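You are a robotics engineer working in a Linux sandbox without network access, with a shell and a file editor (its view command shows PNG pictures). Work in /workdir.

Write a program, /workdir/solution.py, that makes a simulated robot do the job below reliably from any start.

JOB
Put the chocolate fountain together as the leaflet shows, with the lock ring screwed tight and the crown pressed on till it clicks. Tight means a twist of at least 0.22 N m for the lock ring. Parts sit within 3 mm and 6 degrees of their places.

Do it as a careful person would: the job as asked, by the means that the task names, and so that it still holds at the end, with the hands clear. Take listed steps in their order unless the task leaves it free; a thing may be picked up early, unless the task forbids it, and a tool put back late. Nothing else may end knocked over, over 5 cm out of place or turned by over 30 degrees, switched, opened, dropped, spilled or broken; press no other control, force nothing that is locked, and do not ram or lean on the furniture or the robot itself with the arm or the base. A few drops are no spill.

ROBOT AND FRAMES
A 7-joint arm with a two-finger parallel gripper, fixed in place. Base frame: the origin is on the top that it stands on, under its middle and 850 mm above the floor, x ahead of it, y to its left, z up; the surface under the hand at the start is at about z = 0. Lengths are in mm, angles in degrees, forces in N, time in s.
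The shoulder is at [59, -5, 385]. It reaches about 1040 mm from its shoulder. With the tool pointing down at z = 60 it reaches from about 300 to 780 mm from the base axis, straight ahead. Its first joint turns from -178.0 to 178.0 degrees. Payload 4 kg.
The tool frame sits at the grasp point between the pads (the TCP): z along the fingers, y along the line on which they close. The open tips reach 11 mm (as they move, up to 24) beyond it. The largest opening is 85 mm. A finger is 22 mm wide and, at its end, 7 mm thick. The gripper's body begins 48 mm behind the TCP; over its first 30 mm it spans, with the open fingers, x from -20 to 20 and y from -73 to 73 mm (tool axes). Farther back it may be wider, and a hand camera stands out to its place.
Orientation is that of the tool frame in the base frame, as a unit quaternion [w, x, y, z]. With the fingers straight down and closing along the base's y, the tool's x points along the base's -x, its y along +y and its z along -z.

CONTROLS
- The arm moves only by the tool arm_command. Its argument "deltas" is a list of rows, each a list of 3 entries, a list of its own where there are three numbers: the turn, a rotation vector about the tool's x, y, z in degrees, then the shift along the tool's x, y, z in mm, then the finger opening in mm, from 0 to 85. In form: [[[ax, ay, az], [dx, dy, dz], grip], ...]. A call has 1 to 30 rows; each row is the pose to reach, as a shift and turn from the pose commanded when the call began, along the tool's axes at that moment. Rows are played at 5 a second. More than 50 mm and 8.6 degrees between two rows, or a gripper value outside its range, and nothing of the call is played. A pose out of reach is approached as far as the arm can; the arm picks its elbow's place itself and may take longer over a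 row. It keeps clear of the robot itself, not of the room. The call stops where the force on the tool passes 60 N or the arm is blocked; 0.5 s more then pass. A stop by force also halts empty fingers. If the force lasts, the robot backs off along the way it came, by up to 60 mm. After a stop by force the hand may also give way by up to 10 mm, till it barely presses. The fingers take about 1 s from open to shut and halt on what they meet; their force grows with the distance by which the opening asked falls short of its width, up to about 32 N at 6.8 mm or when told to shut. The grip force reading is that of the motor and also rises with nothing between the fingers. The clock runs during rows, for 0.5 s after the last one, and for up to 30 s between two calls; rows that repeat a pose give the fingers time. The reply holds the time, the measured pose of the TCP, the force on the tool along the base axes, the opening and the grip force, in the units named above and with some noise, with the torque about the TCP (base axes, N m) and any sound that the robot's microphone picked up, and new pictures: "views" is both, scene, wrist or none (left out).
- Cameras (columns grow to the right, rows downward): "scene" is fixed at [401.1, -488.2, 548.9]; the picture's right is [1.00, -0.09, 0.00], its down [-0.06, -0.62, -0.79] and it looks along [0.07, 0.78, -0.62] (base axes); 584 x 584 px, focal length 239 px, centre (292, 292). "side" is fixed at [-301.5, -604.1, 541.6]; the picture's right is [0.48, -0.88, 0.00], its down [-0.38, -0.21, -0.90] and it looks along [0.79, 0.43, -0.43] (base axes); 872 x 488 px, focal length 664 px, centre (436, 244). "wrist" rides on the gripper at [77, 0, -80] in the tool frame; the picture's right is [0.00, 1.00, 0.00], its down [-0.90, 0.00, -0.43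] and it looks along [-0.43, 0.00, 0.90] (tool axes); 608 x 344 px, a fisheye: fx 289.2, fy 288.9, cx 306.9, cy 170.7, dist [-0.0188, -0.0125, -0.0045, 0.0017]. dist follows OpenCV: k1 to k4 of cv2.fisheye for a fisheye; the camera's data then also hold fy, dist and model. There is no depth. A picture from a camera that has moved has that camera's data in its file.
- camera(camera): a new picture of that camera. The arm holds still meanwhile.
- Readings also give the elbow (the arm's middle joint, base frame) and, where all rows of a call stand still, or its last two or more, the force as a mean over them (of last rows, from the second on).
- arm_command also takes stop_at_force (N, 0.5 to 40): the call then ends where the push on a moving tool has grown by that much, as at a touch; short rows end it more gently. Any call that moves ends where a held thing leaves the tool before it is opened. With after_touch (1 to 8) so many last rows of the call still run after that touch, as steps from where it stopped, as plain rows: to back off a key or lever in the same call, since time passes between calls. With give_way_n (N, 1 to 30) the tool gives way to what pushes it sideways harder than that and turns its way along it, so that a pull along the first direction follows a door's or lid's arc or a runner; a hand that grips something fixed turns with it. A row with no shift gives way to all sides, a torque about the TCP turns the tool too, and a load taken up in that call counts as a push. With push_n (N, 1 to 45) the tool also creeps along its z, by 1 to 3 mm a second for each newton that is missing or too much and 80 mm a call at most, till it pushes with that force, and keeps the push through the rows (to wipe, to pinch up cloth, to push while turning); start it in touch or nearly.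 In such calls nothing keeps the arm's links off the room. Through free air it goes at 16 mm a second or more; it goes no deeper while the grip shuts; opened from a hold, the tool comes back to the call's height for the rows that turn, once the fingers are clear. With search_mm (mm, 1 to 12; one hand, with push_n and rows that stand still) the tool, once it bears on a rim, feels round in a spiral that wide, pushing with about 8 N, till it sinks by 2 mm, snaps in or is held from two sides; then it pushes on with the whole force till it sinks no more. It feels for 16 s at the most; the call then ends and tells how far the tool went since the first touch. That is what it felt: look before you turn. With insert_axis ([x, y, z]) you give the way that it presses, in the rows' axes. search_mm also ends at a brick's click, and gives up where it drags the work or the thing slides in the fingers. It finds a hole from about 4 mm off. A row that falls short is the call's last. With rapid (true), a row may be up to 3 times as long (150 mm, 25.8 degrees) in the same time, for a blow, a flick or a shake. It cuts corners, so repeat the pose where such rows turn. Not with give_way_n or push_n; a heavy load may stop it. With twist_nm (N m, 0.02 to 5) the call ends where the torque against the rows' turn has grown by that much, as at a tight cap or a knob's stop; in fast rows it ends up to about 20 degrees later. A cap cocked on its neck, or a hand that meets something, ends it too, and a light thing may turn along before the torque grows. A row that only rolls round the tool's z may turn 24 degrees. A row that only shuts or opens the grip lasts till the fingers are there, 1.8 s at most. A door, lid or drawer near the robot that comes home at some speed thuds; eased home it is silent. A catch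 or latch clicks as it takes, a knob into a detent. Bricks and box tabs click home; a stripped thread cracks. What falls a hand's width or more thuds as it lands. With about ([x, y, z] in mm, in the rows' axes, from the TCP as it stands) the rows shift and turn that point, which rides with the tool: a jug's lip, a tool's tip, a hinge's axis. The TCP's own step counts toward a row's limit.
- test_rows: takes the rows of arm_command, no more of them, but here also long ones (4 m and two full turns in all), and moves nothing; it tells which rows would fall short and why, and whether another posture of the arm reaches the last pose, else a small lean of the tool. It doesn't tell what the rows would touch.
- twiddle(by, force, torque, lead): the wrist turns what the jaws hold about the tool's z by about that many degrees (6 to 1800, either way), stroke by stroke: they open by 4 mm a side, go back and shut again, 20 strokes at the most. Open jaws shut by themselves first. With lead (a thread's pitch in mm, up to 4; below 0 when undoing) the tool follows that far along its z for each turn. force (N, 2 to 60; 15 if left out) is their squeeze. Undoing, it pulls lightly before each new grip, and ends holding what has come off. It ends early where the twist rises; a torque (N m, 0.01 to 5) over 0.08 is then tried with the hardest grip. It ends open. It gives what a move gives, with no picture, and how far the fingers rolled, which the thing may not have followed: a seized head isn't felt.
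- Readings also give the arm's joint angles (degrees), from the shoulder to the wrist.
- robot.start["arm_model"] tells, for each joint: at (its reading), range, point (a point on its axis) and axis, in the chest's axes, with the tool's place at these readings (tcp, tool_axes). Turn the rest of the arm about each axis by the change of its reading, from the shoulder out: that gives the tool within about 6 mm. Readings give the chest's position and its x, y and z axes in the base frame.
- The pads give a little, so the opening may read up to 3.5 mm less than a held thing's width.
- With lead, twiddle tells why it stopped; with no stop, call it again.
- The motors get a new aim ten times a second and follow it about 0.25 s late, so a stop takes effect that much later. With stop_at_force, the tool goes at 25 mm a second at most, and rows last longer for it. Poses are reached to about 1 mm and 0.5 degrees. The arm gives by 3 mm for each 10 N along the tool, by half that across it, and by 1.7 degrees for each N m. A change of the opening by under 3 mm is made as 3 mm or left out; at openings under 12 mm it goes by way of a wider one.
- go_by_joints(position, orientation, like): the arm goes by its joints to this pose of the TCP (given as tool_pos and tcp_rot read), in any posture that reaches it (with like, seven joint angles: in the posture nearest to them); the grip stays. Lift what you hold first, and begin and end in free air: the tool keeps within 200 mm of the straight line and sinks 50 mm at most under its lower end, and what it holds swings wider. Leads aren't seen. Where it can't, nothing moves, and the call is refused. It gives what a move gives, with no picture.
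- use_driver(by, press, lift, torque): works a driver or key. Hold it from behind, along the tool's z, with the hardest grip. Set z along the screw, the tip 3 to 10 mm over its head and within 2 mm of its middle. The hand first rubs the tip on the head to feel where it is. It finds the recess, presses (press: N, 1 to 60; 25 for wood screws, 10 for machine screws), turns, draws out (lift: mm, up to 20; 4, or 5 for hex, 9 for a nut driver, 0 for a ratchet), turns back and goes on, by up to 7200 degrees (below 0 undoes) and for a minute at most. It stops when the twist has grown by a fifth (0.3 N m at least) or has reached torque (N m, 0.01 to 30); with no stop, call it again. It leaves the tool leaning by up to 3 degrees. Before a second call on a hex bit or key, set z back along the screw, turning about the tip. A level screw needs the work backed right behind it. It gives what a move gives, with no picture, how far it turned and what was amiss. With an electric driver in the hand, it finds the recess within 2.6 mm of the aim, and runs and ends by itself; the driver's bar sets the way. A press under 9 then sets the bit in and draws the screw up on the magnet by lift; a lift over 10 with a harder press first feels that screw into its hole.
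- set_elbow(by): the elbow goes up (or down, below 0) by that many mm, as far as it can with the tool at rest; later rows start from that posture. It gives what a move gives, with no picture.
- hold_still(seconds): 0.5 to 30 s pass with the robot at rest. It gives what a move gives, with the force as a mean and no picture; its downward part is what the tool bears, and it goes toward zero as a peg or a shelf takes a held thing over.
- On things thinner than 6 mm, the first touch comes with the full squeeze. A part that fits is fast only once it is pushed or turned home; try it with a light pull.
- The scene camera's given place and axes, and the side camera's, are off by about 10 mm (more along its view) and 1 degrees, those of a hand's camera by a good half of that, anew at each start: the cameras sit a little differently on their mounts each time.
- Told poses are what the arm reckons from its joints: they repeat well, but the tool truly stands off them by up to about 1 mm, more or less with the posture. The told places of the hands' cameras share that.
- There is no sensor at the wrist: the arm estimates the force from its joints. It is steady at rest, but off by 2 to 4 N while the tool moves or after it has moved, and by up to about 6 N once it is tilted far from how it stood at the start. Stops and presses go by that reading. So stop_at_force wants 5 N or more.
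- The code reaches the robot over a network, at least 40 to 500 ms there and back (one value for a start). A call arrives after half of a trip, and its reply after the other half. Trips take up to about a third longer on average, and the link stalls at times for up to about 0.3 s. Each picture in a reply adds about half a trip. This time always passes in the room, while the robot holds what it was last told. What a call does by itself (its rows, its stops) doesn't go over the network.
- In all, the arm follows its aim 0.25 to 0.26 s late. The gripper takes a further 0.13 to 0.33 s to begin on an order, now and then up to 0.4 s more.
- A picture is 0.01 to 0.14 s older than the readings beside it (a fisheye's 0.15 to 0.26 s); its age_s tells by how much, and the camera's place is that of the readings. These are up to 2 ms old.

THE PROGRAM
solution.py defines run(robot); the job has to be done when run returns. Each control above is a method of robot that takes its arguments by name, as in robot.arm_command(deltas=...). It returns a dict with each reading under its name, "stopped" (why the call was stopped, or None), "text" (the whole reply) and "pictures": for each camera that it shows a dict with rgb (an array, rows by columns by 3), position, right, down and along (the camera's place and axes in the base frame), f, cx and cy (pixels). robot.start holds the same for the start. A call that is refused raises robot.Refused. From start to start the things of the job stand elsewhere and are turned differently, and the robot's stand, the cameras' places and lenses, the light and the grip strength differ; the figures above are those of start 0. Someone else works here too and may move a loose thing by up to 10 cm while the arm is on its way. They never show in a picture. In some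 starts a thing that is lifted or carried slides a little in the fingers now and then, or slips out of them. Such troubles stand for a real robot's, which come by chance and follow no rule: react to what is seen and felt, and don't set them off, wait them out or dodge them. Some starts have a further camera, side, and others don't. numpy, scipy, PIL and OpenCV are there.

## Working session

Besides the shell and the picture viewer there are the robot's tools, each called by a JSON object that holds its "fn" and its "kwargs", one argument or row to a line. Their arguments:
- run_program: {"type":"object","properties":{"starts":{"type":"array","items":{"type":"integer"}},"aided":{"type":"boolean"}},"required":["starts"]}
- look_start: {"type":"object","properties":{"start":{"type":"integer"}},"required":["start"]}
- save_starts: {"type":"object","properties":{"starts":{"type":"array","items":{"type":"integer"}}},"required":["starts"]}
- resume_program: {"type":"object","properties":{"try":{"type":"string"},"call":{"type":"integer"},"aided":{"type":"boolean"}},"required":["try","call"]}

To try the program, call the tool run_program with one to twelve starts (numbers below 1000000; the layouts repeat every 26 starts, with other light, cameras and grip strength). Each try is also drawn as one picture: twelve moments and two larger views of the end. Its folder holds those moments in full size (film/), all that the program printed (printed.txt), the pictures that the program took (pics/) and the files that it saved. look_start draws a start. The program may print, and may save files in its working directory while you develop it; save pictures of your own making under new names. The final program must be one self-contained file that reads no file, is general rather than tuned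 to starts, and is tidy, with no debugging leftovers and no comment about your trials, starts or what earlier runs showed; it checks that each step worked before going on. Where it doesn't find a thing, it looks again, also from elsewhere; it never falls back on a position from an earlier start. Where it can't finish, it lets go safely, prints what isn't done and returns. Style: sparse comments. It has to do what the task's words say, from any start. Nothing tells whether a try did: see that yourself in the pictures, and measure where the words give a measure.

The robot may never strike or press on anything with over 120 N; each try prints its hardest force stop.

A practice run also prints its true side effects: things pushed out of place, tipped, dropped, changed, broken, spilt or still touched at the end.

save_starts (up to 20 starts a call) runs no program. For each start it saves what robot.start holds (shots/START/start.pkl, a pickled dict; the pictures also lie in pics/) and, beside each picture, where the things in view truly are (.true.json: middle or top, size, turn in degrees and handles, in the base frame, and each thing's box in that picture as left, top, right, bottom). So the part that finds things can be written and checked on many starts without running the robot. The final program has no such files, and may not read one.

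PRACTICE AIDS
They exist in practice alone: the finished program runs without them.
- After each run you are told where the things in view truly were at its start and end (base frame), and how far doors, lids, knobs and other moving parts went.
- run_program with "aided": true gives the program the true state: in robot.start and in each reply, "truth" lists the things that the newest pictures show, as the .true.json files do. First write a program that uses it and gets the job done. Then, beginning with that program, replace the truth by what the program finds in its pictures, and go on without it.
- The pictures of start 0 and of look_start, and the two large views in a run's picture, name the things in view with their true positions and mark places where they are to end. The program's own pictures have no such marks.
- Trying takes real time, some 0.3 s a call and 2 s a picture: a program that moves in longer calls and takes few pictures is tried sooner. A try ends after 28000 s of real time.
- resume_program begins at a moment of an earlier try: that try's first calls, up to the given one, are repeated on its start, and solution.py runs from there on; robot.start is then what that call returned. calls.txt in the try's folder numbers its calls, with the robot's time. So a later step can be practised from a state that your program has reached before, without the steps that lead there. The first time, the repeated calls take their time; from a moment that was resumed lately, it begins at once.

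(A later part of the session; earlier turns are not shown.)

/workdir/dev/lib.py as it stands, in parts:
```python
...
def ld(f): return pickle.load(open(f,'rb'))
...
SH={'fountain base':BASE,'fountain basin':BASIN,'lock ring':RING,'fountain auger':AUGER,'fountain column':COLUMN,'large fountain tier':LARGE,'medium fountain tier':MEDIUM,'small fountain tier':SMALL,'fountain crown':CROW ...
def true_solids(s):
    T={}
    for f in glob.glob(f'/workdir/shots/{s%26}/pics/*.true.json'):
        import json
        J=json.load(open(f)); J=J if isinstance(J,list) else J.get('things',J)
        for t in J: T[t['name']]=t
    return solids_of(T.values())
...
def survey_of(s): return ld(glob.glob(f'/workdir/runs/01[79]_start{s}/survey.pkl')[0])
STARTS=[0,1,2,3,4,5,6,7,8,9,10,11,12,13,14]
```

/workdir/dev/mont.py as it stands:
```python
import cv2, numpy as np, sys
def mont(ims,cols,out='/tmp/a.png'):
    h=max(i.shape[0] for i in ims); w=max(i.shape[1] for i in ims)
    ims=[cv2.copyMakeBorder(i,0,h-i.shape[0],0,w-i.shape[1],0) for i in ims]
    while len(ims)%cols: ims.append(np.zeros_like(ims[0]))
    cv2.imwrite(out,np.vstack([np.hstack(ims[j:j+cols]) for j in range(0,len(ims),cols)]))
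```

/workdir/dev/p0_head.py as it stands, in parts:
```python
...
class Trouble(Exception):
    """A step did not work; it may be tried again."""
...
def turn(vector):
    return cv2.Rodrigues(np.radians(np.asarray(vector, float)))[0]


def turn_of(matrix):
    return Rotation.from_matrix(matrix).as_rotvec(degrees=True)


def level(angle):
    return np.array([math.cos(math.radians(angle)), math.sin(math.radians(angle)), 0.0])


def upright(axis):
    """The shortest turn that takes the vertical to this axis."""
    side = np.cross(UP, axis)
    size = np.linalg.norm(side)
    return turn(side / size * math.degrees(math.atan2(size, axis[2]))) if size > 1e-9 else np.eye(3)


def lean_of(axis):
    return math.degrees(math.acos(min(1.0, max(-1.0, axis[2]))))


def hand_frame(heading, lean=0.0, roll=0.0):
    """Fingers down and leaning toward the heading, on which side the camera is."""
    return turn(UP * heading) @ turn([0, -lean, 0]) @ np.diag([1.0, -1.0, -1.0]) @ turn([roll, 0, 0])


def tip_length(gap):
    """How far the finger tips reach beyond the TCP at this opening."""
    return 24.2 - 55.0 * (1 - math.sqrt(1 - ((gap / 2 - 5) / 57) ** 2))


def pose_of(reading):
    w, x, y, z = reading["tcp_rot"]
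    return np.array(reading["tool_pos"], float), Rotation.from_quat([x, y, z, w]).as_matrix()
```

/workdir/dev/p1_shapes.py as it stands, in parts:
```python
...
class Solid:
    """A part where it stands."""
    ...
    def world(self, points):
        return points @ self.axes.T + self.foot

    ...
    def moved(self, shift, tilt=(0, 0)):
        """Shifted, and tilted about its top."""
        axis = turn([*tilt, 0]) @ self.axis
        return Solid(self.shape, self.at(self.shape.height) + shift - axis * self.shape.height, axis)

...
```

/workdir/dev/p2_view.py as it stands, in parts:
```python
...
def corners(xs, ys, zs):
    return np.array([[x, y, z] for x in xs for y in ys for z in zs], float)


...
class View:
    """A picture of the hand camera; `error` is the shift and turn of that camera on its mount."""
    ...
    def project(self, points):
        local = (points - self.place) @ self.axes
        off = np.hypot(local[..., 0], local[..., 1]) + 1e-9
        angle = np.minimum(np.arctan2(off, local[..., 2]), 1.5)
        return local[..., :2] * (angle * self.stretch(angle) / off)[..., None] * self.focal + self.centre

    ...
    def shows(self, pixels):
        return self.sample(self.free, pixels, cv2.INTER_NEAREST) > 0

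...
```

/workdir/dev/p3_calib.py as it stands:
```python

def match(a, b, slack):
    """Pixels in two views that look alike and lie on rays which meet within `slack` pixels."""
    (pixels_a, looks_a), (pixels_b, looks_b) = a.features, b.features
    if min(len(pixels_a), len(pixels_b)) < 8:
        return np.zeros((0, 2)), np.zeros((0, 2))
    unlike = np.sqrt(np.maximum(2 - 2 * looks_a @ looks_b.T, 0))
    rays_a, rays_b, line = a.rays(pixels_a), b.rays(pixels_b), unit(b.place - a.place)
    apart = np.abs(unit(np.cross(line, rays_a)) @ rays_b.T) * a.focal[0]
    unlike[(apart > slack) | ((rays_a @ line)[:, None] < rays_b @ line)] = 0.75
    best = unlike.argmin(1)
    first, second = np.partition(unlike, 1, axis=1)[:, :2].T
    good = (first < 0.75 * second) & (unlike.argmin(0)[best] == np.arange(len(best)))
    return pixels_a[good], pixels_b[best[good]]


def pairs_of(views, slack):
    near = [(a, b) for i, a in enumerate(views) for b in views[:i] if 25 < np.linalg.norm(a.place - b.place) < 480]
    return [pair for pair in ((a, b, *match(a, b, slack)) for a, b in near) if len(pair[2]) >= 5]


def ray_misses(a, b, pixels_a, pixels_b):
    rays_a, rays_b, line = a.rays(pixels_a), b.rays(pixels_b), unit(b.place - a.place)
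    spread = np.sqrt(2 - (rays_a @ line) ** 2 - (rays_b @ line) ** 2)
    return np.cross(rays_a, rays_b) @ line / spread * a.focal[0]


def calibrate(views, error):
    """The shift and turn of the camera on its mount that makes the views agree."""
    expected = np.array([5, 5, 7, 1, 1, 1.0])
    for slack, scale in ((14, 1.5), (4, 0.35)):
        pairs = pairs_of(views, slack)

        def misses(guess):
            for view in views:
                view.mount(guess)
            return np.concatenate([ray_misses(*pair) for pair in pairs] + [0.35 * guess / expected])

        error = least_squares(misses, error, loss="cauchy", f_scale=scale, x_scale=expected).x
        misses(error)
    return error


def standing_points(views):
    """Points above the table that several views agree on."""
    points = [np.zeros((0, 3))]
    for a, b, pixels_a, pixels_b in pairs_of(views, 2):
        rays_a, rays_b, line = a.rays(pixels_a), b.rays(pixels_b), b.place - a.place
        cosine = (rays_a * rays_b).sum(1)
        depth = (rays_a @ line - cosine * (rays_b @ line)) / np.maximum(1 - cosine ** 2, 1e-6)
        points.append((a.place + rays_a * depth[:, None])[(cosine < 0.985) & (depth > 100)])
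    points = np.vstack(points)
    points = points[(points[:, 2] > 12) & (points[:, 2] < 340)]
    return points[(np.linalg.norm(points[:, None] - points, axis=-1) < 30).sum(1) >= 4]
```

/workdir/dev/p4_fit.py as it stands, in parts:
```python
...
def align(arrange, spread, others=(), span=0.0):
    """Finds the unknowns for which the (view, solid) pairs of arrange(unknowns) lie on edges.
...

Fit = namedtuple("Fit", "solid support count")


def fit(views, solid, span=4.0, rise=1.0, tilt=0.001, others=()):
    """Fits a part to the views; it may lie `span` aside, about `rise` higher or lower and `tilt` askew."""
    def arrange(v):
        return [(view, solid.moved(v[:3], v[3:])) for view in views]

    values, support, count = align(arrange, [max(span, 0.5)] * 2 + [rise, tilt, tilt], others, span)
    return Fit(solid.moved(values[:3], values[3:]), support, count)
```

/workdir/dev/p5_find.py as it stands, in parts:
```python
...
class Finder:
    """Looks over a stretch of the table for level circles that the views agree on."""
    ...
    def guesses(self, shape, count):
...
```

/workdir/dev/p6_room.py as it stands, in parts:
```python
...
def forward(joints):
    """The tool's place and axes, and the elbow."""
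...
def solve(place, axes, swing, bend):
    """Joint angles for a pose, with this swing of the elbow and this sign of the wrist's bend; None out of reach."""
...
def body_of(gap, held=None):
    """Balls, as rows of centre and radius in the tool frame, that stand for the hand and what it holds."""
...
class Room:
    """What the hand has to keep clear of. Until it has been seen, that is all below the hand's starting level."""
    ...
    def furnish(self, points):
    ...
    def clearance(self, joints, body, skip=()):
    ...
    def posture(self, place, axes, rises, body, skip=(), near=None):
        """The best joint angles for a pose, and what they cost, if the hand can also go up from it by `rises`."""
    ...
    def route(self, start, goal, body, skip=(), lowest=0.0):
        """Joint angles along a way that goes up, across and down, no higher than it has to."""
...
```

```bash
cd /workdir; python3 - <<'E'
s=open('/workdir/dev/p4_fit.py').read()
a=s.index('Fit = namedtuple')
s=s[:a]+'''Fit = namedtuple("Fit", "solid support count")


def fit(views, solid, span=4.0, rise=1.0, tilt=0.001, others=()):
    """Fits a part to the views; it may lie `span` aside, about `rise` higher or lower and `tilt` askew."""
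    def arrange(values):
        return [(view, solid.moved(values[:3], values[3:])) for view in views]

    values, support, count = align(arrange, [span, span, rise, tilt, tilt], others, span)
    return Fit(solid.moved(values[:3], values[3:]), support, count)


def fit_together(view, solids, span, others=()):
    """The shift that brings parts which stand on one another onto their edges, and the share that does."""
    def arrange(shift):
        return [(view, solid.moved(shift)) for solid in solids]

    return align(arrange, [span, span, 1.0], others, span)[:2]
'''
open('/workdir/dev/p4_fit.py','w').write(s)

s=open('/workdir/dev/p3_calib.py').read()
a=s.index('def calibrate('); b=s.index('def standing_points')
s=s[:a]+'''def calibrate_on_texture(views):
    """The sideways shift and the turn of the camera on its mount that make the views agree."""
    spread = np.array([4, 4, 0.01, 1, 1, 1])
    values = np.zeros(6)
    for slack, scale in ((14, 1.5), (4, 0.5)):
        pairs = pairs_of(views, slack)

        def misses(guess):
            for view in views:
                view.mount(guess * spread)
            return np.concatenate([ray_misses(*pair) for pair in pairs] + [0.2 * guess])

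        values = least_squares(misses, values, loss="cauchy", f_scale=scale).x
        misses(values)
    return values * spread


def calibrate_on_parts(views, parts, error):
    """Betters that shift and turn with parts of known shape that stand on the table."""
    def mount(guess):
        for view in views:
            view.mount(guess)

    mount(error)
    groups = [(part, [view for view in facing(views, part)[:7] if fit([view], part, 12, 0.01).support > 0.42])
              for part in parts]
    groups = [(part, seen) for part, seen in groups if len(seen) > 1]

    def at_depth(depth):
        mount(error + [0, 0, depth, 0, 0, 0])
        fits = [fit(seen, part, 8, 0.01) for part, seen in groups]
        return sum(found.support for found in fits), depth, [found.solid for found in fits]

    _, depth, solids = max(map(at_depth, (0, -4, 4, -8, 8, -13, 13)), key=lambda option: option[0])
    error = error + [0, 0, depth, 0, 0, 0]

    def arrange(values):
        mount(error + values[:6])
        return [(view, solid.moved(shift))
                for solid, (_, seen), shift in zip(solids, groups, values[6:].reshape(-1, 3)) for view in seen]

    spread = [3, 3, 3, 0.3, 0.3, 0.3] + [s for solid in solids for s in (3, 3, 0.7 if solid.foot[2] > 0.5 else 0.2)]
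    error = error + (align(arrange, spread)[0][:6] if groups else 0)
    mount(error)
    return error


'''+s[b:]
s=s.replace('\n\ndef match(','\n\n# ---------------------------------------------------------------- the camera on its mount\n\ndef match(',1)
open('/workdir/dev/p3_calib.py','w').write(s)
E
git mv 2>/dev/null; mv dev/p3_calib.py dev/p5z_tmp; mv dev/p4_fit.py dev/p3_fit.py; mv dev/p5_find.py dev/p4_find.py; mv dev/p5z_tmp dev/p5_calib.py
cat >> dev/p4_find.py <<'E'


def facing(views, part):
    """The views that hold the part's top, nearest first."""
    top = part.world(corners((-8, 8), (-8, 8), (part.shape.height,)))
    return sorted((view for view in views if view.shows(view.project(top)).any()),
                  key=lambda view: np.linalg.norm(view.place - part.foot))


def confirm(views, guess):
    """Fits a guess to the two views that show it best."""
    def worth(view):
        found = fit([view], guess, 4)
        return -found.support * min(1, found.count / 25)

    best = sorted(facing(views, guess)[:4], key=worth)[:2]
    return fit(best, guess, 4) if best else Fit(guess, 0.0, 0)


def identify(views, shapes, known, low=(-120, -480), high=(1100, 480)):
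    """Those of the shapes that the views show clearly, away from the known parts."""
    def free(part):
        return all(np.linalg.norm((part.foot - other.foot)[:2]) > part.shape.radius + other.shape.radius - 10
                   for other in (*known, *parts.values()))

    finder, parts, rated = Finder(views, low, high), {}, []
    for shape in shapes:
        for score, guess in [option for option in finder.guesses(shape, 20) if option[0] > 0.2 and free(option[1])][:8]:
            found = confirm(views, guess)
            rated.append((score + found.support, found.solid))
    for rating, part in sorted(rated, key=lambda option: -option[0]):
        if rating > 0.76 and part.shape not in parts and free(part):
            parts[part.shape] = part
    return parts
E
cat > /tmp/t.py <<'E'
exec(open('/workdir/dev/lib.py').read())
cal=ld('/tmp/cal.pkl'); ALL=list(SH.values()); out={}
for s in STARTS:
    S=survey_of(s); V=[View(r,np.zeros(6)) for r in S['views']]; T=true_solids(s); t=time.time()
    e=calibrate_on_texture(V)
    for shapes in ((BASE,BASIN),ALL):
        P=identify(V,shapes,()); e=calibrate_on_parts(V,[p for p in P.values() if p.shape not in (AUGER,COLUMN)],e)
    P={k:confirm(V,p).solid for k,p in P.items()}
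    d=np.array([P[k].foot-T[k].foot for k in P]); print(f'{s:2}',e-cal[s],len(P),abs(d).max(0),round(time.time()-t))
    out[s]=(P,standing_points(V))
pickle.dump({s:({k.name:p.foot for k,p in P.items()},c) for s,(P,c) in out.items()},open('/tmp/rooms.pkl','wb'))
E
python3 /tmp/t.py
```

```text
 0 [ 1.05 -0.48  0.11 -0.08 -0.1   0.  ] 9 [4.6  1.81 1.09] 10
 1 [-0.07 -1.74  0.03 -0.17 -0.01 -0.02] 9 [0.58 0.55 1.21] 10
 2 [ 0.41  0.86  0.11  0.13 -0.04 -0.02] 9 [1.23 1.34 1.59] 11
 3 [ 0.25  0.1  -0.32  0.03 -0.03  0.03] 9 [1.25 1.14 0.96] 11
 4 [-0.33 -0.71  0.17 -0.1   0.03 -0.  ] 9 [0.62 0.84 0.97] 10
 5 [-0.14 -0.67  0.54 -0.06  0.02  0.  ] 9 [0.53 0.94 1.84] 11
 6 [ 0.67 -1.91 -0.25 -0.24 -0.06  0.01] 9 [1.04 1.71 0.83] 11
 7 [ 0.28 -0.59 -0.38 -0.08 -0.05 -0.03] 9 [1.27 1.2  1.13] 10
 8 [-0.06 -1.04  0.19 -0.09  0.01  0.01] 9 [0.79 2.38 1.25] 10
 9 [ 0.6   0.04  0.73  0.02 -0.02  0.02] 9 [1.32 1.28 1.69] 11
10 [-0.06 -0.73 -0.14 -0.07 -0.02 -0.03] 9 [1.25 1.57 0.9 ] 10
11 [ 1.11 -1.83 -0.09 -0.21 -0.07  0.03] 9 [1.73 1.01 1.44] 10
12 [ 0.36  1.01 -0.17  0.09 -0.03  0.02] 9 [0.46 1.31 1.13] 11
13 [ 0.68 -0.14  0.31 -0.01 -0.06 -0.02] 9 [0.94 0.86 0.93] 10
14 [ 0.26 -0.3   0.23 -0.08 -0.03 -0.01] 9 [0.98 1.06 0.93] 10
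```

```bash
cd /workdir; cat > dev/p7_arm.py <<'E'


# ---------------------------------------------------------------- the arm

class Arm:
    def __init__(self, robot):
        self.robot, self.grip = robot, 85.0
        self.note(robot.start)

    def note(self, reading):
        self.reading, self.gap = reading, reading["finger_gap"]
        self.place, self.axes = pose_of(reading)
        return reading

    @property
    def joints(self):
        told = np.array(self.reading["joint angles"])
        options = [solve(self.place, self.axes, told[2], bend) for bend in (1, -1)]
        return min((q for q in options if q is not None), key=lambda q: np.abs(q - told).max(), default=told)

    def play_rows(self, rows, **options):
        deltas = [[np.asarray(spin, float).tolist(), np.asarray(shift, float).tolist(), self.grip] for spin, shift in rows]
        return self.note(self.robot.arm_command(deltas=deltas, **options))

    def stay(self, rows=2, **options):
        return self.play_rows([(np.zeros(3), np.zeros(3))] * rows, **options)

    def set_grip(self, opening):
        if abs(opening - self.grip) > 0.5:
            self.grip = float(np.clip(opening, 0, 85))
            self.stay(1)

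    def move(self, place, axes=None, step=25.0, **options):
        """Goes straight to a pose; False if it was stopped."""
        axes = self.axes if axes is None else axes
        while True:
            shift, spin = self.axes.T @ (place - self.place), turn_of(self.axes.T @ axes)
            count = 1 + int(max(np.linalg.norm(shift) / step, np.linalg.norm(spin) / 6))
            before = self.place
            if self.play_rows([(spin * k / count, shift * k / count) for k in range(1, min(count, 30) + 1)],
                              **options)["stopped"]:
                return False
            if count <= 30 or np.linalg.norm(self.place - before) < step:
                return np.linalg.norm(place - self.place) < 6

    def shift(self, by, **options):
        return self.move(self.place + by, **options)

    def settle(self, place, axes):
        for _ in range(3):
            if np.linalg.norm(place - self.place) < 0.25 and np.linalg.norm(turn_of(self.axes.T @ axes)) < 0.15:
                return
            if not self.move(place, axes):
                raise Trouble("the hand was stopped")

    def hop(self, joints):
        place, axes, _ = forward(joints)
        x, y, z, w = Rotation.from_matrix(axes).as_quat().tolist()
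        try:
            stopped = self.note(self.robot.go_by_joints(position=place.tolist(), orientation=[w, x, y, z],
                                                        like=joints.tolist()))["stopped"]
        except self.robot.Refused:
            stopped = not self.move(place, axes)
        if stopped:
            raise Trouble("the arm was stopped on its way")

    def follow(self, way):
        """Follows joint angles in as few hops as keep close to them."""
        while len(way) > 1:
            tips = np.array([forward(joints)[0] for joints in way])
            last = next(k for k in range(len(way) - 1, 0, -1) if k == 1 or (
                np.abs(way[k] - way[0]).max() < 60
                and np.linalg.norm([forward(q)[0] for q in np.linspace(way[0], way[k], k + 1)] - tips[:k + 1],
                                   axis=1).max() < 7))
            if np.abs(way[last] - way[0]).max() > 0.3:
                self.hop(way[last])
            way = way[last:]
E
cat > dev/p8_job.py <<'E'


# ---------------------------------------------------------------- the job

# low: height of the finger tips on the part; width: what they close on; leans: of the hand, the best first;
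# over: height of the foot when it is clear over the fountain; snug: where its close fit begins; seat: where it ends.
Step = namedtuple("Step", "low width leans over snug seat")
STEPS = {
    BASIN: Step(17, 4, (0, 15, 30), 107, 95, 70),
    RING: Step(3.5, 58, (0, 12, 25), 106, 95, 82),
    AUGER: Step(124.5, 10.6, (0, 15, 30, 42, 52), 108, 96, 78),
    COLUMN: Step(117, 32, (15, 0, 30, 42, 52), 230, 200, 78),
    LARGE: Step(22.7, 51.7, (45,), 226, 142, 109.3),
    MEDIUM: Step(19.6, 45.6, (45, 35, 25), 226, 176, 145.3),
    SMALL: Step(18, 39.7, (45, 35, 25), 226, 209, 177.8),
    CROWN: Step(5, 48, (0, 12, 25, 38), 232, 222, 213.5),
}
RING_HOME, CROWN_HOME = 73.0, 211.0
WALL_FLARE = 8.5
LIFT = 55.0


def opening_for(shape):
    return min(85.0, STEPS[shape].width + 26)


def grasp_pose(part, heading, lean, side=0):
    """The tool's place and axes for a grip across the part or, at a `side` of the basin, on its wall."""
    step = STEPS[part.shape]
    height = step.low + 11 * (math.sin(math.radians(lean)) + math.cos(math.radians(lean)))
    radius = 84.1 + height * math.tan(math.radians(WALL_FLARE))
    spin = part.axes @ turn(UP * heading)
    axes = spin @ turn([-side * WALL_FLARE, 0, 0]) @ hand_frame(0, lean)
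    return part.foot + spin @ [0, side * radius, height] - axes[:, 2] * (tip_length(step.width) - 11), axes


def into_tool(part, place, axes):
    return Solid(part.shape, (part.foot - place) @ axes, part.axis @ axes)


def out_of_tool(held, place, axes):
    return Solid(held.shape, place + axes @ held.foot, axes @ held.axis)


def pose_for(held, foot, axes):
    """The tool's pose, with axes near these, that has the held part upright with its foot there."""
    axes = upright(axes @ held.axis).T @ axes
    return foot - axes @ held.foot, axes


def station(azimuth, radius, height=390.0):
    """Joint angles for a look down from above the table."""
    lean = np.interp(radius, (320, 620), (15, 40))
    return solve(SHOULDER * [1, 1, 0] + level(azimuth) * radius + UP * height, hand_frame(azimuth, lean), 0, 1)


class Job:
    def __init__(self, robot):
        self.robot, self.arm, self.room = robot, Arm(robot), Room(robot.start)
        self.parts = self.room.parts
        self.built = [BASE]
        self.error = np.zeros(6)
        self.held = None

    # ---- getting about and looking

    def travel(self, goal, lowest=0.0):
        arm = self.arm
        skip = (self.held.shape,) if self.held else ()
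        for way in self.room.route(arm.joints, goal, body_of(arm.gap, self.held), skip, lowest):
            arm.follow(way)

    def look(self):
        return View(self.arm.stay(1, views="wrist"), self.error)

    def look_from(self, stations):
        self.arm.set_grip(85)
        views = []
        for joints in stations:
            self.travel(joints)
            views.append(self.look())
        return views

    def look_round(self, aside=0.0):
        return self.look_from([station(azimuth + aside, 320 + 3 * aside) for azimuth in range(-80, 81, 32)]
                              + [station(azimuth + aside, 620 + 3 * aside) for azimuth in range(40, -41, -20)])

    def survey(self):
        shapes, views = [BASE, *STEPS], []
        for aside in (0, 10, -10):
            views += self.look_round(aside)
            self.error = calibrate_on_texture(views)
            for wanted in ((BASE, BASIN), shapes):
                found = identify(views, wanted, ())
                low = [part for shape, part in found.items() if shape.height < 100]
                self.error = calibrate_on_parts(views, low, self.error)
            if len(found) == len(shapes):
                break
        else:
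            raise Trouble("could not find the " + ", ".join(shape.name for shape in shapes if shape not in found))
        self.parts.update({shape: confirm(views, part).solid for shape, part in found.items()})
        self.room.furnish(standing_points(views))
        base = self.parts[BASE]
        facing_out = math.degrees(math.atan2(base.foot[1], base.foot[0] - SHOULDER[0]))
        close = self.look_from([solve(base.at(200), hand_frame(facing_out + spin), 0, 1) for spin in (0, 120, -120)])
        self.error = calibrate_on_parts(views + close, low, self.error)
        self.parts[BASE] = fit(close, base, 6, 0.3).solid

    def search(self, shape):
        """Finds a part that is not where it was."""
        was = self.parts[shape].foot
        known = [part for part in self.parts.values() if part.shape is not shape]
        out = was - SHOULDER
        azimuth, distance = math.degrees(math.atan2(out[1], out[0])), math.hypot(*out[:2])
        radius = np.interp(distance, (284, 757), (320, 620))
        apart = math.degrees(110 / radius)
        views = self.look_from([station(azimuth + k * apart, radius, 360) for k in (-1, 0, 1)])
        found = identify(views, [shape], known, was[:2] - 220, was[:2] + 220)
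        if not found:
            found = identify(views + self.look_round(), [shape], known)
        if not found:
            raise Trouble(f"could not find the {shape.name}")
        self.parts[shape] = found[shape]

    def fountain(self):
        return [self.parts[shape] for shape in self.built]

    def others(self, shape):
        return [part for part in self.parts.values() if part.shape is not shape
                and np.linalg.norm((part.foot - self.arm.place)[:2]) < 250]

    # ---- choosing the grip

    def plan_seat(self, held, near):
        """The cost of the best way to hold this part over the fountain, and the joint angles there."""
        step, body = STEPS[held.shape], body_of(opening_for(held.shape), held)
        seat = self.parts[BASE].at(step.seat)
        rise = step.over - step.seat
        options = []
        for spin in range(0, 360, 20):
            place, axes = pose_for(held, seat, turn(UP * spin) @ forward(near)[1])
            cost, joints = self.room.posture(place, axes, (rise / 2, rise + 25), body, (held.shape, *self.built), near)
            if joints is not None:
                options.append((cost, solve(place + UP * rise, axes, joints[2], np.sign(joints[5]))))
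        return min(options, key=lambda option: option[0], default=(math.inf, None))

    def plan_grasp(self, part):
        """The heading, lean and side of the best grip, and the joint angles above it."""
        shape = part.shape
        body = body_of(opening_for(shape))
        best = math.inf, None, None
        for rank, lean in enumerate(STEPS[shape].leans):
            for side in (1, -1) if shape is BASIN else (0,):
                options = []
                for heading in range(0, 360, 15):
                    place, axes = grasp_pose(part, heading, lean, side)
                    cost, joints = self.room.posture(place, axes, (LIFT, 2.5 * LIFT), body, (shape,))
                    if joints is not None:
                        options.append((cost + 4 * rank, heading, joints))
                for cost, heading, joints in sorted(options, key=lambda option: option[0])[:3]:
                    if cost < best[0]:
                        place, axes = grasp_pose(part, heading, lean, side)
                        cost += self.plan_seat(into_tool(part, place, axes), joints)[0]
                        if cost < best[0]:
                            best = cost, (heading, lean, side), solve(place + UP * LIFT, axes, joints[2], np.sign(joints[5]))
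        if best[1] is None:
            raise Trouble(f"the {shape.name} cannot be reached")
        return best[1:]

    # ---- taking a part

    def take(self, shape):
        arm, step = self.arm, STEPS[shape]
        grip, above = self.plan_grasp(self.parts[shape])
        self.travel(above, 200)
        arm.set_grip(opening_for(shape))
        views = [self.look()]
        found = fit(views, self.parts[shape], 7, 1.0, 1.0, self.others(shape))
        if found.support < 0.42:
            self.search(shape)
            raise Trouble(f"the {shape.name} has been moved")
        if not arm.move(*grasp_pose(found.solid, *grip), step=5, stop_at_force=8):
            arm.shift(UP * LIFT)
            raise Trouble(f"the fingers met something at the {shape.name}")
        views.append(self.look())
        if fit(views[1:], found.solid, 2, 0.5, others=self.others(shape)).support < 0.35:
            arm.shift(UP * LIFT)
            raise Trouble(f"the {shape.name} is not between the fingers")
        part = self.parts[shape] = fit(views, found.solid, 2, 1.0, 1.0, self.others(shape)).solid
        arm.settle(*grasp_pose(part, *grip))
        arm.set_grip(max(0, step.width - 10))
        arm.stay()
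        self.held = into_tool(part, arm.place, arm.axes)
        self.check_hold()
        arm.shift(UP * 12, step=4)
        arm.shift(UP * (28 if shape.height < 100 else 45), step=12)
        self.check_hold()

    def check_hold(self):
        if abs(self.arm.gap - STEPS[self.held.shape].width + 0.5) > 3.5:
            raise Trouble(f"the {self.held.shape.name} is not in the hand")

    def measure_held(self, view):
        """Where the part is in the hand, in case it has slid or swung between the fingers."""
        place, axes = view.tool
        pinch = UP * (tip_length(self.arm.gap) - 11)
        best = Fit(None, 0.0, 0)
        for swing, slide in [(0, 0)] + [(swing, slide) for swing in (0, 6, -6, 13, -13, 22, -22) for slide in (0, 6, -5)][1:]:
            spin = turn([0, swing, 0])
            guess = Solid(self.held.shape, pinch + spin @ (self.held.foot - pinch), spin @ self.held.axis)
            found = fit([view], out_of_tool(guess, place, axes).moved(-UP * slide), 5, 1.5, 1.5, self.fountain())
            best = max(best, found, key=lambda option: option.support)
            if best.support > 0.55:
                break
        if best.support < 0.35:
            raise Trouble(f"the {self.held.shape.name} is not seen in the hand")
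        self.held = into_tool(best.solid, place, axes)
        return best.solid

    # ---- putting it on

    def measure_fountain(self, view, others=()):
        shift, support = fit_together(view, self.fountain(), 6, others)
        if support < 0.35:
            raise Trouble("the fountain is not where it was")
        for shape in self.built:
            self.parts[shape] = self.parts[shape].moved(shift)

    def aim(self, shape):
        """Holds the part upright over the fountain; returns the point on the axis at table level."""
        for _ in range(4):
            view = self.look()
            part = self.measure_held(view)
            self.measure_fountain(view, [part])
            origin = self.parts[BASE].foot.copy()
            if COLUMN in self.built:
                origin[:2] = fit([view], self.parts[COLUMN], 1.5, 0.3, 0.1, [part]).solid.at(COLUMN.height)[:2]
            goal = origin + UP * STEPS[shape].over
            self.arm.settle(*pose_for(self.held, goal, self.arm.axes))
            if np.linalg.norm(part.foot - goal) < 2 and lean_of(part.axis) < 1.2:
                break
        return origin

    def held_height(self, origin):
        return out_of_tool(self.held, self.arm.place, self.arm.axes).foot[2] - origin[2]

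    def lower(self, shape, origin):
        """Lets the part down the axis, feeling for the fit where it catches; True when it is on its seat."""
        arm, step = self.arm, STEPS[shape]
        searches = 0
        if not arm.move(*pose_for(self.held, origin + UP * (step.snug + 5), arm.axes), step=5, stop_at_force=7):
            return False
        if shape is not COLUMN:
            arm.settle(*pose_for(self.held, origin + UP * (step.snug + 4), arm.axes))
        for height, pace in ((step.snug - 4, 1.2), (step.seat + 21, 4), (step.seat + 3, 2), (step.seat - 3, 1)):
            while self.held_height(origin) > height + 1:
                if arm.shift(UP * (height - self.held_height(origin)), step=pace, stop_at_force=6):
                    break
                if self.held_height(origin) < step.seat + 2:
                    return True
                if searches == 3:
                    return False
                searches += 1
                arm.stay(search_mm=3, push_n=8, insert_axis=(-UP @ arm.axes).tolist())
                self.check_hold()
                if self.held_height(origin) < step.seat + 2:
                    return True
        return True

    def put_on(self, shape):
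        arm, step = self.arm, STEPS[shape]
        _, over = self.plan_seat(self.held, arm.joints)
        if over is None:
            raise Trouble(f"the {shape.name} cannot be brought over the fountain")
        self.travel(over)
        for _ in range(4):
            self.check_hold()
            origin = self.aim(shape)
            if self.lower(shape, origin):
                break
            arm.shift(UP * (step.over - self.held_height(origin)), step=10)
        else:
            raise Trouble(f"the {shape.name} does not go on")
        self.parts[shape] = Solid(shape, origin + UP * step.seat)
        self.let_go(step.over - step.seat + 10)
        self.built.append(shape)

    def let_go(self, rise):
        self.arm.set_grip(opening_for(self.held.shape))
        self.held = None
        self.arm.shift(UP * rise)

    def check_seat(self, shape, height):
        view = self.look()
        self.measure_fountain(view)
        found = fit([view], self.parts[shape], 3, 2.0, 1.5, [part for part in self.fountain() if part.shape is not shape])
        return found

    def build(self):
        self.survey()
        for shape in STEPS:
            self.take(shape)
            self.put_on(shape)
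            self.check_seat(shape, STEPS[shape].seat)
            if shape is RING:
                self.screw_ring()

    def screw_ring(self):
        arm = self.arm
        ring = self.parts[RING]
        heading = math.degrees(math.atan2(ring.foot[1], ring.foot[0] - SHOULDER[0]))
        place, axes = grasp_pose(ring, heading, 0)
        self.travel(solve(place + UP * 40, axes, 0, 1))
        arm.set_grip(72)
        arm.settle(place + UP * 1.5, axes)
        for _ in range(6):
            reply = arm.note(self.robot.twiddle(by=400, force=15, torque=0.3, lead=3))
            if "rose" in reply["text"]:
                break
        arm.grip = arm.gap
        arm.shift(UP * 45)
        self.parts[RING] = Solid(RING, ring.foot * [1, 1, 0] + UP * (self.parts[BASE].foot[2] + RING_HOME))
        self.check_seat(RING, RING_HOME)


def run(robot):
    Job(robot).build()
E
cat > dev/dbg.py <<'E'


# ================= debugging wrapper (not part of the final program)
import pickle as _pk, time as _tm, traceback as _tb
np.set_printoptions(suppress=True, precision=1, linewidth=200)
_SKIP = ('time','tool_pos','tcp_rot','contact_force','torque','finger_gap','grip_force','joint angles','elbow','chest position','chest axes','mean force',"joints allow a turn about the tool's z of")
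_state = dict(n=0, views=[], job=None, truth={})
class _Spy:
    def __init__(s, r): s._r = r; s.start = r.start; s.Refused = r.Refused
    def __getattr__(s, name):
        def call(**kw):
            try: r = getattr(s._r, name)(**kw)
            except s.Refused as e:
                _state['n'] += 1; print('   REFUSED', name, e); raise
            _state['n'] += 1
            for t in r.get('truth', []): _state['truth'][t['name']] = t
            extra = ' | '.join(l for l in r['text'].split('\n') if l.split(':')[0] not in _SKIP)
            if 'wrist' in r.get('pictures', {}): extra = ''
            o = {k: v for k, v in kw.items() if k not in ('deltas', 'position', 'orientation', 'like', 'insert_axis')}
            print(f"   #{_state['n']} {name[:5]} {len(kw.get('deltas', []))} {o or ''} t{r['time']} p{r.get('tool_pos')} F{r.get('contact_force')} gap {r.get('finger_gap')} q3 {r.get('joint angles',[0]*3)[2]} {extra[:300]}")
            return r
        return call
def _wrap(owner, name, show=None):
    f = getattr(owner, name)
    def g(self, *a, **k):
        print(f"> {name} {' '.join(x.name for x in a if isinstance(x, Shape))}")
        out = f(self, *a, **k)
        if show: print('  ', name, '=', show(self, out, *a))
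        return out
    setattr(owner, name, g)
def _s(p): return f"{p.shape.name} foot {p.foot} tilt {p.axis[:2]*57.3}"
_fit0, _tog0, _look0 = fit, fit_together, Job.look
def fit(views, solid, *a, **k):
    f = _fit0(views, solid, *a, **k)
    if _state['job'].parts and len(views) <= 2 and len(_state['views']) > 14 and not _state.get('quiet'):
        print(f"     fit v{[v.index for v in views]} {_s(f.solid)} moved {f.solid.foot - solid.foot} sup {f.support:.2f} n {f.count}")
        _state['views'][views[-1].index]['fits'].append((f.solid.shape.name, f.solid.foot, f.solid.axis, f.support))
    return f
def fit_together(view, solids, *a, **k):
    shift, sup = _tog0(view, solids, *a, **k)
    print(f"     together v{view.index} base {solids[0].foot + shift} moved {shift} sup {sup:.2f}")
    _state['views'][view.index]['stack'] = [(s.shape.name, s.foot + shift, s.axis) for s in solids]
    return shift, sup
_id0 = identify
def identify(*a, **k):
    _state['quiet'] = True
    out = _id0(*a, **k); _state['quiet'] = False
    print('     identify', [_s(p) for p in out.values()] if len(out) < 4 else len(out))
    return out
def _look(self):
    v = _look0(self); v.index = len(_state['views']); r = dict(self.arm.reading)
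    _state['views'].append(dict(reading=r, error=self.error.copy(), fits=[], stack=[], call=_state['n']))
    if self.held and r.get('truth'):
        print('     truth', [(t['name'], t['centre'], t['tilt'], t['foot_top_z']) for t in r['truth'] if self.held.shape.name.split()[0] in t['name']])
    return v
Job.look = _look
for _n in [n for n in vars(Job) if n in 'take put_on search screw_ring press_crown recover tighten set_down find_fountain'.split()]: _wrap(Job, _n)
_wrap(Job, 'survey', lambda j, o: f"{np.round(j.error,2).tolist()} " + '; '.join(f'{p.shape.name} {p.foot}' for p in j.parts.values()))
_wrap(Job, 'plan_grasp', lambda j, o, *a: o)
_wrap(Job, 'lower', lambda j, o, shape, origin: (o, round(j.held_height(origin) - STEPS[shape].seat, 1) if j.held else None))
_init0 = Job.__init__
def _init(self, robot): _init0(self, robot); _state['job'] = self
Job.__init__ = _init
_tinit = Trouble.__init__
def _ti(self, *a): print('!! TROUBLE', *a); Exception.__init__(self, *a)
Trouble.__init__ = _ti
_run0 = run
def run(robot):
    t0 = _tm.process_time()
    try: _run0(_Spy(robot))
    except Exception: print(_tb.format_exc()[-900:])
    finally:
        _pk.dump(_state['views'], open('views.pkl', 'wb'))
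        print('cpu', round(_tm.process_time() - t0), 'views', len(_state['views']))
        print('\n' * 3 + ' ' * 3000)
E
cat > dev/build.sh <<'E'
#!/bin/bash
cd /workdir
if [ "$1" = final ]; then cat dev/p[0-9]_*.py > solution.py; else cat dev/p[0-9]_*.py dev/dbg.py $1 > solution.py; fi
python3 -c "import ast;ast.parse(open('/workdir/solution.py').read())"; wc -l solution.py
E
chmod +x dev/build.sh; dev/build.sh
cat > /tmp/t.py <<'E'
exec(open('/workdir/dev/lib.py').read())
R=ld('/tmp/rooms.pkl'); NM={s.name:s for s in SH.values()}
class Fake: pass
for s in (0,2,3,5,7,9,12,13,14):
    rb=Fake(); rb.start=survey_of(s)['start']; J=Job(rb); t=time.time()
    q=J.arm.joints; body=body_of(85)
    w=J.room.route(q,station(-80,320),body); 
    J.parts.update({NM[k]:Solid(NM[k],f) for k,f in R[s][0].items()}); J.room.furnish(R[s][1]); q=station(-40,620); print('start',s)
    for sh in STEPS:
        try:
            grip,above=J.plan_grasp(J.parts[sh]); w=J.room.route(q,above,body,(),200); p,a=grasp_pose(J.parts[sh],*grip)
            c1=J.room.clearance(solve(p,a,above[2],np.sign(above[5])),body_of(opening_for(sh)),(sh,))
            held=into_tool(J.parts[sh],p,a); c,over=J.plan_seat(held,above); w2=J.room.route(above,over,body_of(STEPS[sh].width,held),(sh,))
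            feet=np.array([out_of_tool(held,*forward(x)[:2]).foot for x in w2[1]]); tl=max(lean_of(out_of_tool(held,*forward(x)[:2]).axis) for x in w2[1])
            print(f'  {sh.name:12}',grip,above.round().astype(int),f'room {c1:.0f} seat {c:.0f}',over.round().astype(int),f'carry z {feet[:,2].max():.0f} tilt {tl:.0f}',f'go z {forward(w[1][0])[0][2]:.0f}'); q=over
        except Trouble as e: print('  ',sh.name,e)
        J.parts[sh]=Solid(sh,J.parts[BASE].at(STEPS[sh].seat)); J.built.append(sh)
    print('  ',time.time()-t)
E
python3 /tmp/t.py
```

```text
1188 solution.py
start 0
   basin there is no clear way for the arm
  lock ring    (15, 0, 0) [ -9  49   0 100   0  30  24] room 20 seat 1 [-29  40   0 109   0  31   4] carry z 156 tilt 0 go z 390
  auger        (135, 15, 0) [ -57   23   20  124    0   47 -148] room 30 seat 2 [ -23   34    0   91   10   68 -147] carry z 143 tilt 0 go z 200
  column       (165, 42, 0) [ -28   36   20  127   12   55 -157] room 27 seat 2 [  -2   27    0   92   38   82 -126] carry z 242 tilt 0 go z 259
  large tier   (255, 45, 0) [   2   69    0   65   46   70 -132] room 41 seat 1 [  -8   47    0   78   29   91 -146] carry z 256 tilt 0 go z 372
  medium tier  (15, 45, 0) [-35  70   0  62 -68  35 103] room 37 seat 3 [-58  37   0 101 -44  70 139] carry z 416 tilt 0 go z 380
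   small tier there is no clear way for the arm
   crown there is no clear way for the arm
   5.680408000946045
start 2
  basin        (60, 0, 1) [12 64  0 59  7 52 43] room 27 seat 3 [15 43  0 97 13 37 15] carry z 115 tilt 0 go z 390
  lock ring    (150, 0, 0) [-18  46 -20 117  38  24 118] room 13 seat 3 [ 2 51  0 81  0 48 88] carry z 156 tilt 0 go z 200
  auger        (15, 42, 0) [  5  67   0  42 -14  30  19] room 37 seat 7 [-21  44   0  85 -47  65 122] carry z 143 tilt 0 go z 200
  column       (15, 15, 0) [-11  55   0  60  -8  52  30] room 60 seat 2 [ -3  27   0  80 -10  62  42] carry z 255 tilt 0 go z 258
  large tier   (270, 45, 0) [  52   60   20   97   21   56 -144] room 41 seat 2 [  24   53    0   66   41   85 -126] carry z 256 tilt 0 go z 372
  medium tier  (150, 45, 0) [-13  57 -20 112  -8  51 154] room 37 seat 3 [-20  51   0  70 -42  81 126] carry z 255 tilt 0 go z 320
  small tier   (225, 45, 0) [  15   58   20  109   18   49 -150] room 34 seat 2 [  26   46    0   81   47   71 -124] carry z 256 tilt 0 go z 320
  crown        (150, 12, 0) [-23  46 -20 120  20  29 139] room 24 seat 3 [ -5  41   0  75 -13  66 100] carry z 256 tilt 0 go z 300
   5.8023059368133545
start 3
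  basin        (315, 0, -1) [  7  64   0  57  -7  52 -48] room 28 seat 3 [  4  43   0  95 -12  38 -19] carry z 136 tilt 0 go z 390
  lock ring    (75, 25, 0) [-14  52   0 103 -48  35 131] room 21 seat 1 [  2  54   0  81 -33  52 115] carry z 136 tilt 0 go z 200
  auger        (345, 52, 0) [ 23  74   0  35  52  38 -71] room 37 seat 4 [  40   58    0   62   46   89 -128] carry z 143 tilt 0 go z 280
  column       (30, 15, 0) [ -6  43   0  85 -14  40  45] room 53 seat 1 [ 10  29   0  76 -11  64  43] carry z 255 tilt 0 go z 257
  large tier   (285, 45, 0) [  52   61    0   88   38   68 -153] room 39 seat 1 [  39   45    0   84   50   66 -121] carry z 256 tilt 0 go z 373
  medium tier  (165, 45, 0) [  4  60 -20  99  -8  61 151] room 35 seat 2 [ -6  53   0  65 -42  84 124] carry z 256 tilt 0 go z 300
  small tier   (270, 45, 0) [  44   58   20  111   33   42 -150] room 35 seat 2 [  39   43    0   88   53   62 -121] carry z 257 tilt 0 go z 320
  crown        (240, 25, 0) [  46   49   20  121   -5   35 -146] room 24 seat 3 [  29   42    0   77   28   63 -103] carry z 256 tilt 0 go z 268
   5.6610846519470215
start 5
  basin        (225, 0, 1) [ -63   42  -20  123   30   28 -116] room 27 seat 2 [-35  46   0  89  -2  53 -99] carry z 135 tilt 0 go z 390
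  lock ring    (75, 0, 0) [-3 57  0 80  0 44 78] room 24 seat 3 [-31  37   0 117   0  26 106] carry z 155 tilt 0 go z 200
  auger        (120, 15, 0) [ -69   24   20  124   -1   47 -151] room 26 seat 3 [ -23   29    0  100   11   63 -143] carry z 143 tilt 0 go z 200
  column       (150, 42, 0) [ -43   35   20  128   12   55 -157] room 28 seat 3 [  -5   28    0   91   33   89 -135] carry z 243 tilt 0 go z 260
  large tier   (240, 45, 0) [  -4   68    0   66   41   74 -138] room 25 seat 3 [  -6   41    0   91   31   84 -147] carry z 255 tilt 0 go z 373
  medium tier  (30, 45, 0) [-34  69   0  64 -64  45 112] room 38 seat 3 [-58  39   0  96 -34  79 146] carry z 257 tilt 0 go z 420
  small tier   (60, 45, 0) [-35  64   0  78 -56  58 134] room 36 seat 2 [-55  42   0  89 -30  85 148] carry z 257 tilt 0 go z 270
  crown        (225, 38, 0) [  19   61   20   91    7   60 -145] room 17 seat 2 [  -8   37    0   97   31   74 -143] carry z 256 tilt 0 go z 320
   6.490884304046631
start 7
  basin        (225, 0, 1) [-48  43   0 114   1  31 -88] room 28 seat 2 [-20  47   0  86   6  54 -59] carry z 136 tilt 0 go z 390
  lock ring    (225, 25, 0) [  19   52   20  109    1   40 -139] room 18 seat 2 [ -15   47    0   98   28   51 -141] carry z 136 tilt 0 go z 200
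  auger        (135, 15, 0) [ -57   24   20  124    0   47 -148] room 30 seat 2 [ -23   34    0   90   10   68 -146] carry z 143 tilt 0 go z 200
  column       (195, 15, 0) [  12   25   20  127   -4   44 -155] room 69 seat 2 [ -21   25    0   83   13   81 -127] carry z 256 tilt 0 go z 260
  large tier   (255, 45, 0) [   0   69    0   64   47   70 -131] room 42 seat 1 [  -9   47    0   78   29   91 -145] carry z 257 tilt 0 go z 373
  medium tier  (45, 45, 0) [-31  73   0  55 -56  55 111] room 38 seat 3 [-51  48   0  78 -29  91 145] carry z 257 tilt 0 go z 272
  small tier   (60, 45, 0) [-20  72   0  58 -56  57 115] room 27 seat 2 [-53  46   0  81 -31  88 144] carry z 256 tilt 0 go z 270
  crown        (345, 0, 0) [  1  63   0  64   0  54 -16] room 22 seat 3 [-30  26   0 102   0  52  15] carry z 276 tilt 0 go z 269
   5.525169134140015
start 9
  basin        (195, 0, 1) [ -59   43    0  115   -5   30 -102] room 27 seat 2 [ -37   46    0   90   -7   51 -124] carry z 135 tilt 0 go z 390
  lock ring    (240, 25, 0) [  -1   62    0   74   25   60 -135] room 22 seat 2 [ -11   48    0   97   24   54 -146] carry z 135 tilt 0 go z 200
  auger        (135, 15, 0) [ -57   24   20  123    0   47 -148] room 30 seat 3 [ -19   33    0   92    9   68 -150] carry z 143 tilt 0 go z 200
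  column       (165, 42, 0) [ -28   36   20  127   12   56 -157] room 28 seat 2 [   2   28    0   91   37   84 -129] carry z 243 tilt 0 go z 259
  large tier   (240, 45, 0) [  -3   75    0   49   40   82 -132] room 30 seat 2 [  -4   46    0   81   29   89 -146] carry z 256 tilt 0 go z 371
  medium tier  (30, 45, 0) [-36  67   0  70 -68  44 118] room 36 seat 2 [-52  40   0  94 -38  77 142] carry z 255 tilt 0 go z 420
  small tier   (60, 45, 0) [-20  69   0  66 -59  54 120] room 34 seat 2 [-50  44   0  87 -33  83 144] carry z 256 tilt 0 go z 268
  crown        (15, 12, 0) [-12  67   0  54  -7  48  32] room 24 seat 4 [-34  22   0 110 -16  44  80] carry z 256 tilt 0 go z 267
   5.9116692543029785
start 12
  basin        (30, 0, 1) [ 6 70  0 43  9 63 20] room 27 seat 3 [ 22  50   0  80  11  52 -19] carry z 155 tilt 0 go z 390
  lock ring    (195, 0, 0) [   6   48   20  109  -32   29 -128] room 26 seat 2 [   8   50    0   84    0   46 -133] carry z 158 tilt 0 go z 200
  auger        (15, 42, 0) [  5  67   0  43 -14  30  20] room 37 seat 7 [-15  41   0  92 -51  60 122] carry z 143 tilt 0 go z 200
  column       (15, 15, 0) [-11  39   0  93 -12  34  35] room 33 seat 1 [ 4 25  0 83 -9 60 35] carry z 255 tilt 0 go z 258
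  large tier   (285, 45, 0) [  56   57   20  110   34   43 -148] room 22 seat 2 [  31   47    0   77   44   76 -126] carry z 258 tilt 0 go z 373
  medium tier  (270, 45, 0) [  70   57   20  113   11   50 -153] room 37 seat 3 [  32   46    0   82   47   72 -125] carry z 256 tilt 0 go z 272
  small tier   (255, 45, 0) [   2   55    0  115 -115  -48   13] room 26 seat 5 [  32   36    0  103 -116  -50   56] carry z 256 tilt 0 go z 269
  crown        (195, 25, 0) [   0   49   20  122   -4   33 -145] room 24 seat 3 [  22   39    0   84   29   59 -103] carry z 256 tilt 0 go z 300
   6.1841371059417725
start 13
  basin        (90, 0, 1) [ 7 58  0 72  2 41 82] room 27 seat 2 [ 26  39   0 106   8  28  57] carry z 115 tilt 0 go z 390
  lock ring    (105, 25, 0) [ -8  53   0  98 -34  45 140] room 24 seat 1 [  7  55   0  78 -31  55 118] carry z 137 tilt 0 go z 200
  auger        (345, 52, 0) [ 23  74   0  35  52  39 -71] room 37 seat 4 [  43   61    0   56   44   93 -128] carry z 142 tilt 0 go z 280
  column       (0, 42, 0) [ 10  68   0  41  14  29 -20] room 45 seat 7 [  42   32    0   85   47   65 -103] carry z 243 tilt 0 go z 256
  large tier   (315, 45, 0) [  58   55    0  112 -114  -49   17] room 25 seat 4 [  42   35    0  105 -110  -44   59] carry z 256 tilt 0 go z 371
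  medium tier  (165, 45, 0) [ 10  59 -20 104 -13  56 150] room 38 seat 2 [ -2  51   0  70 -44  79 123] carry z 256 tilt 0 go z 270
  small tier   (255, 45, 0) [  58   58   20  109    8   54 -153] room 35 seat 3 [  43   51    0   69   43   80 -124] carry z 256 tilt 0 go z 320
  crown        (240, 25, 0) [  30   49   20  118    5   33 -139] room 23 seat 3 [  34   43    0   75   27   66 -106] carry z 255 tilt 0 go z 267
   5.8770997524261475
start 14
   basin there is no clear way for the arm
  lock ring    (0, 0, 0) [-8 52  0 93  0 35  8] room 25 seat 1 [-28  40   0 109   0  31  28] carry z 156 tilt 0 go z 390
  auger        (135, 15, 0) [ -57   24   20  124    0   47 -148] room 30 seat 2 [ -22   34    0   90   10   68 -148] carry z 143 tilt 0 go z 200
  column       (165, 42, 0) [ -28   36   20  127   12   56 -157] room 28 seat 2 [  -1   28    0   92   38   82 -127] carry z 243 tilt 0 go z 259
  large tier   (240, 45, 0) [  -2   73    0   54   39   81 -134] room 24 seat 2 [  -6   46    0   80   31   88 -144] carry z 257 tilt 0 go z 372
  medium tier  (15, 45, 0) [-32  68   0  66 -73  33 107] room 37 seat 3 [-57  37   0 101 -44  70 139] carry z 416 tilt 0 go z 380
  small tier   (30, 45, 0) [-26  63   0  83 -83  36 128] room 35 seat 3 [-60  29   0 120 -62  53 139] carry z 257 tilt 0 go z 460
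  crown        (315, 12, 0) [  1  68   0  51  11  53 -52] room 24 seat 4 [-20  25   0 105  16  50 -96] carry z 256 tilt 0 go z 268
   6.52184271812439
```

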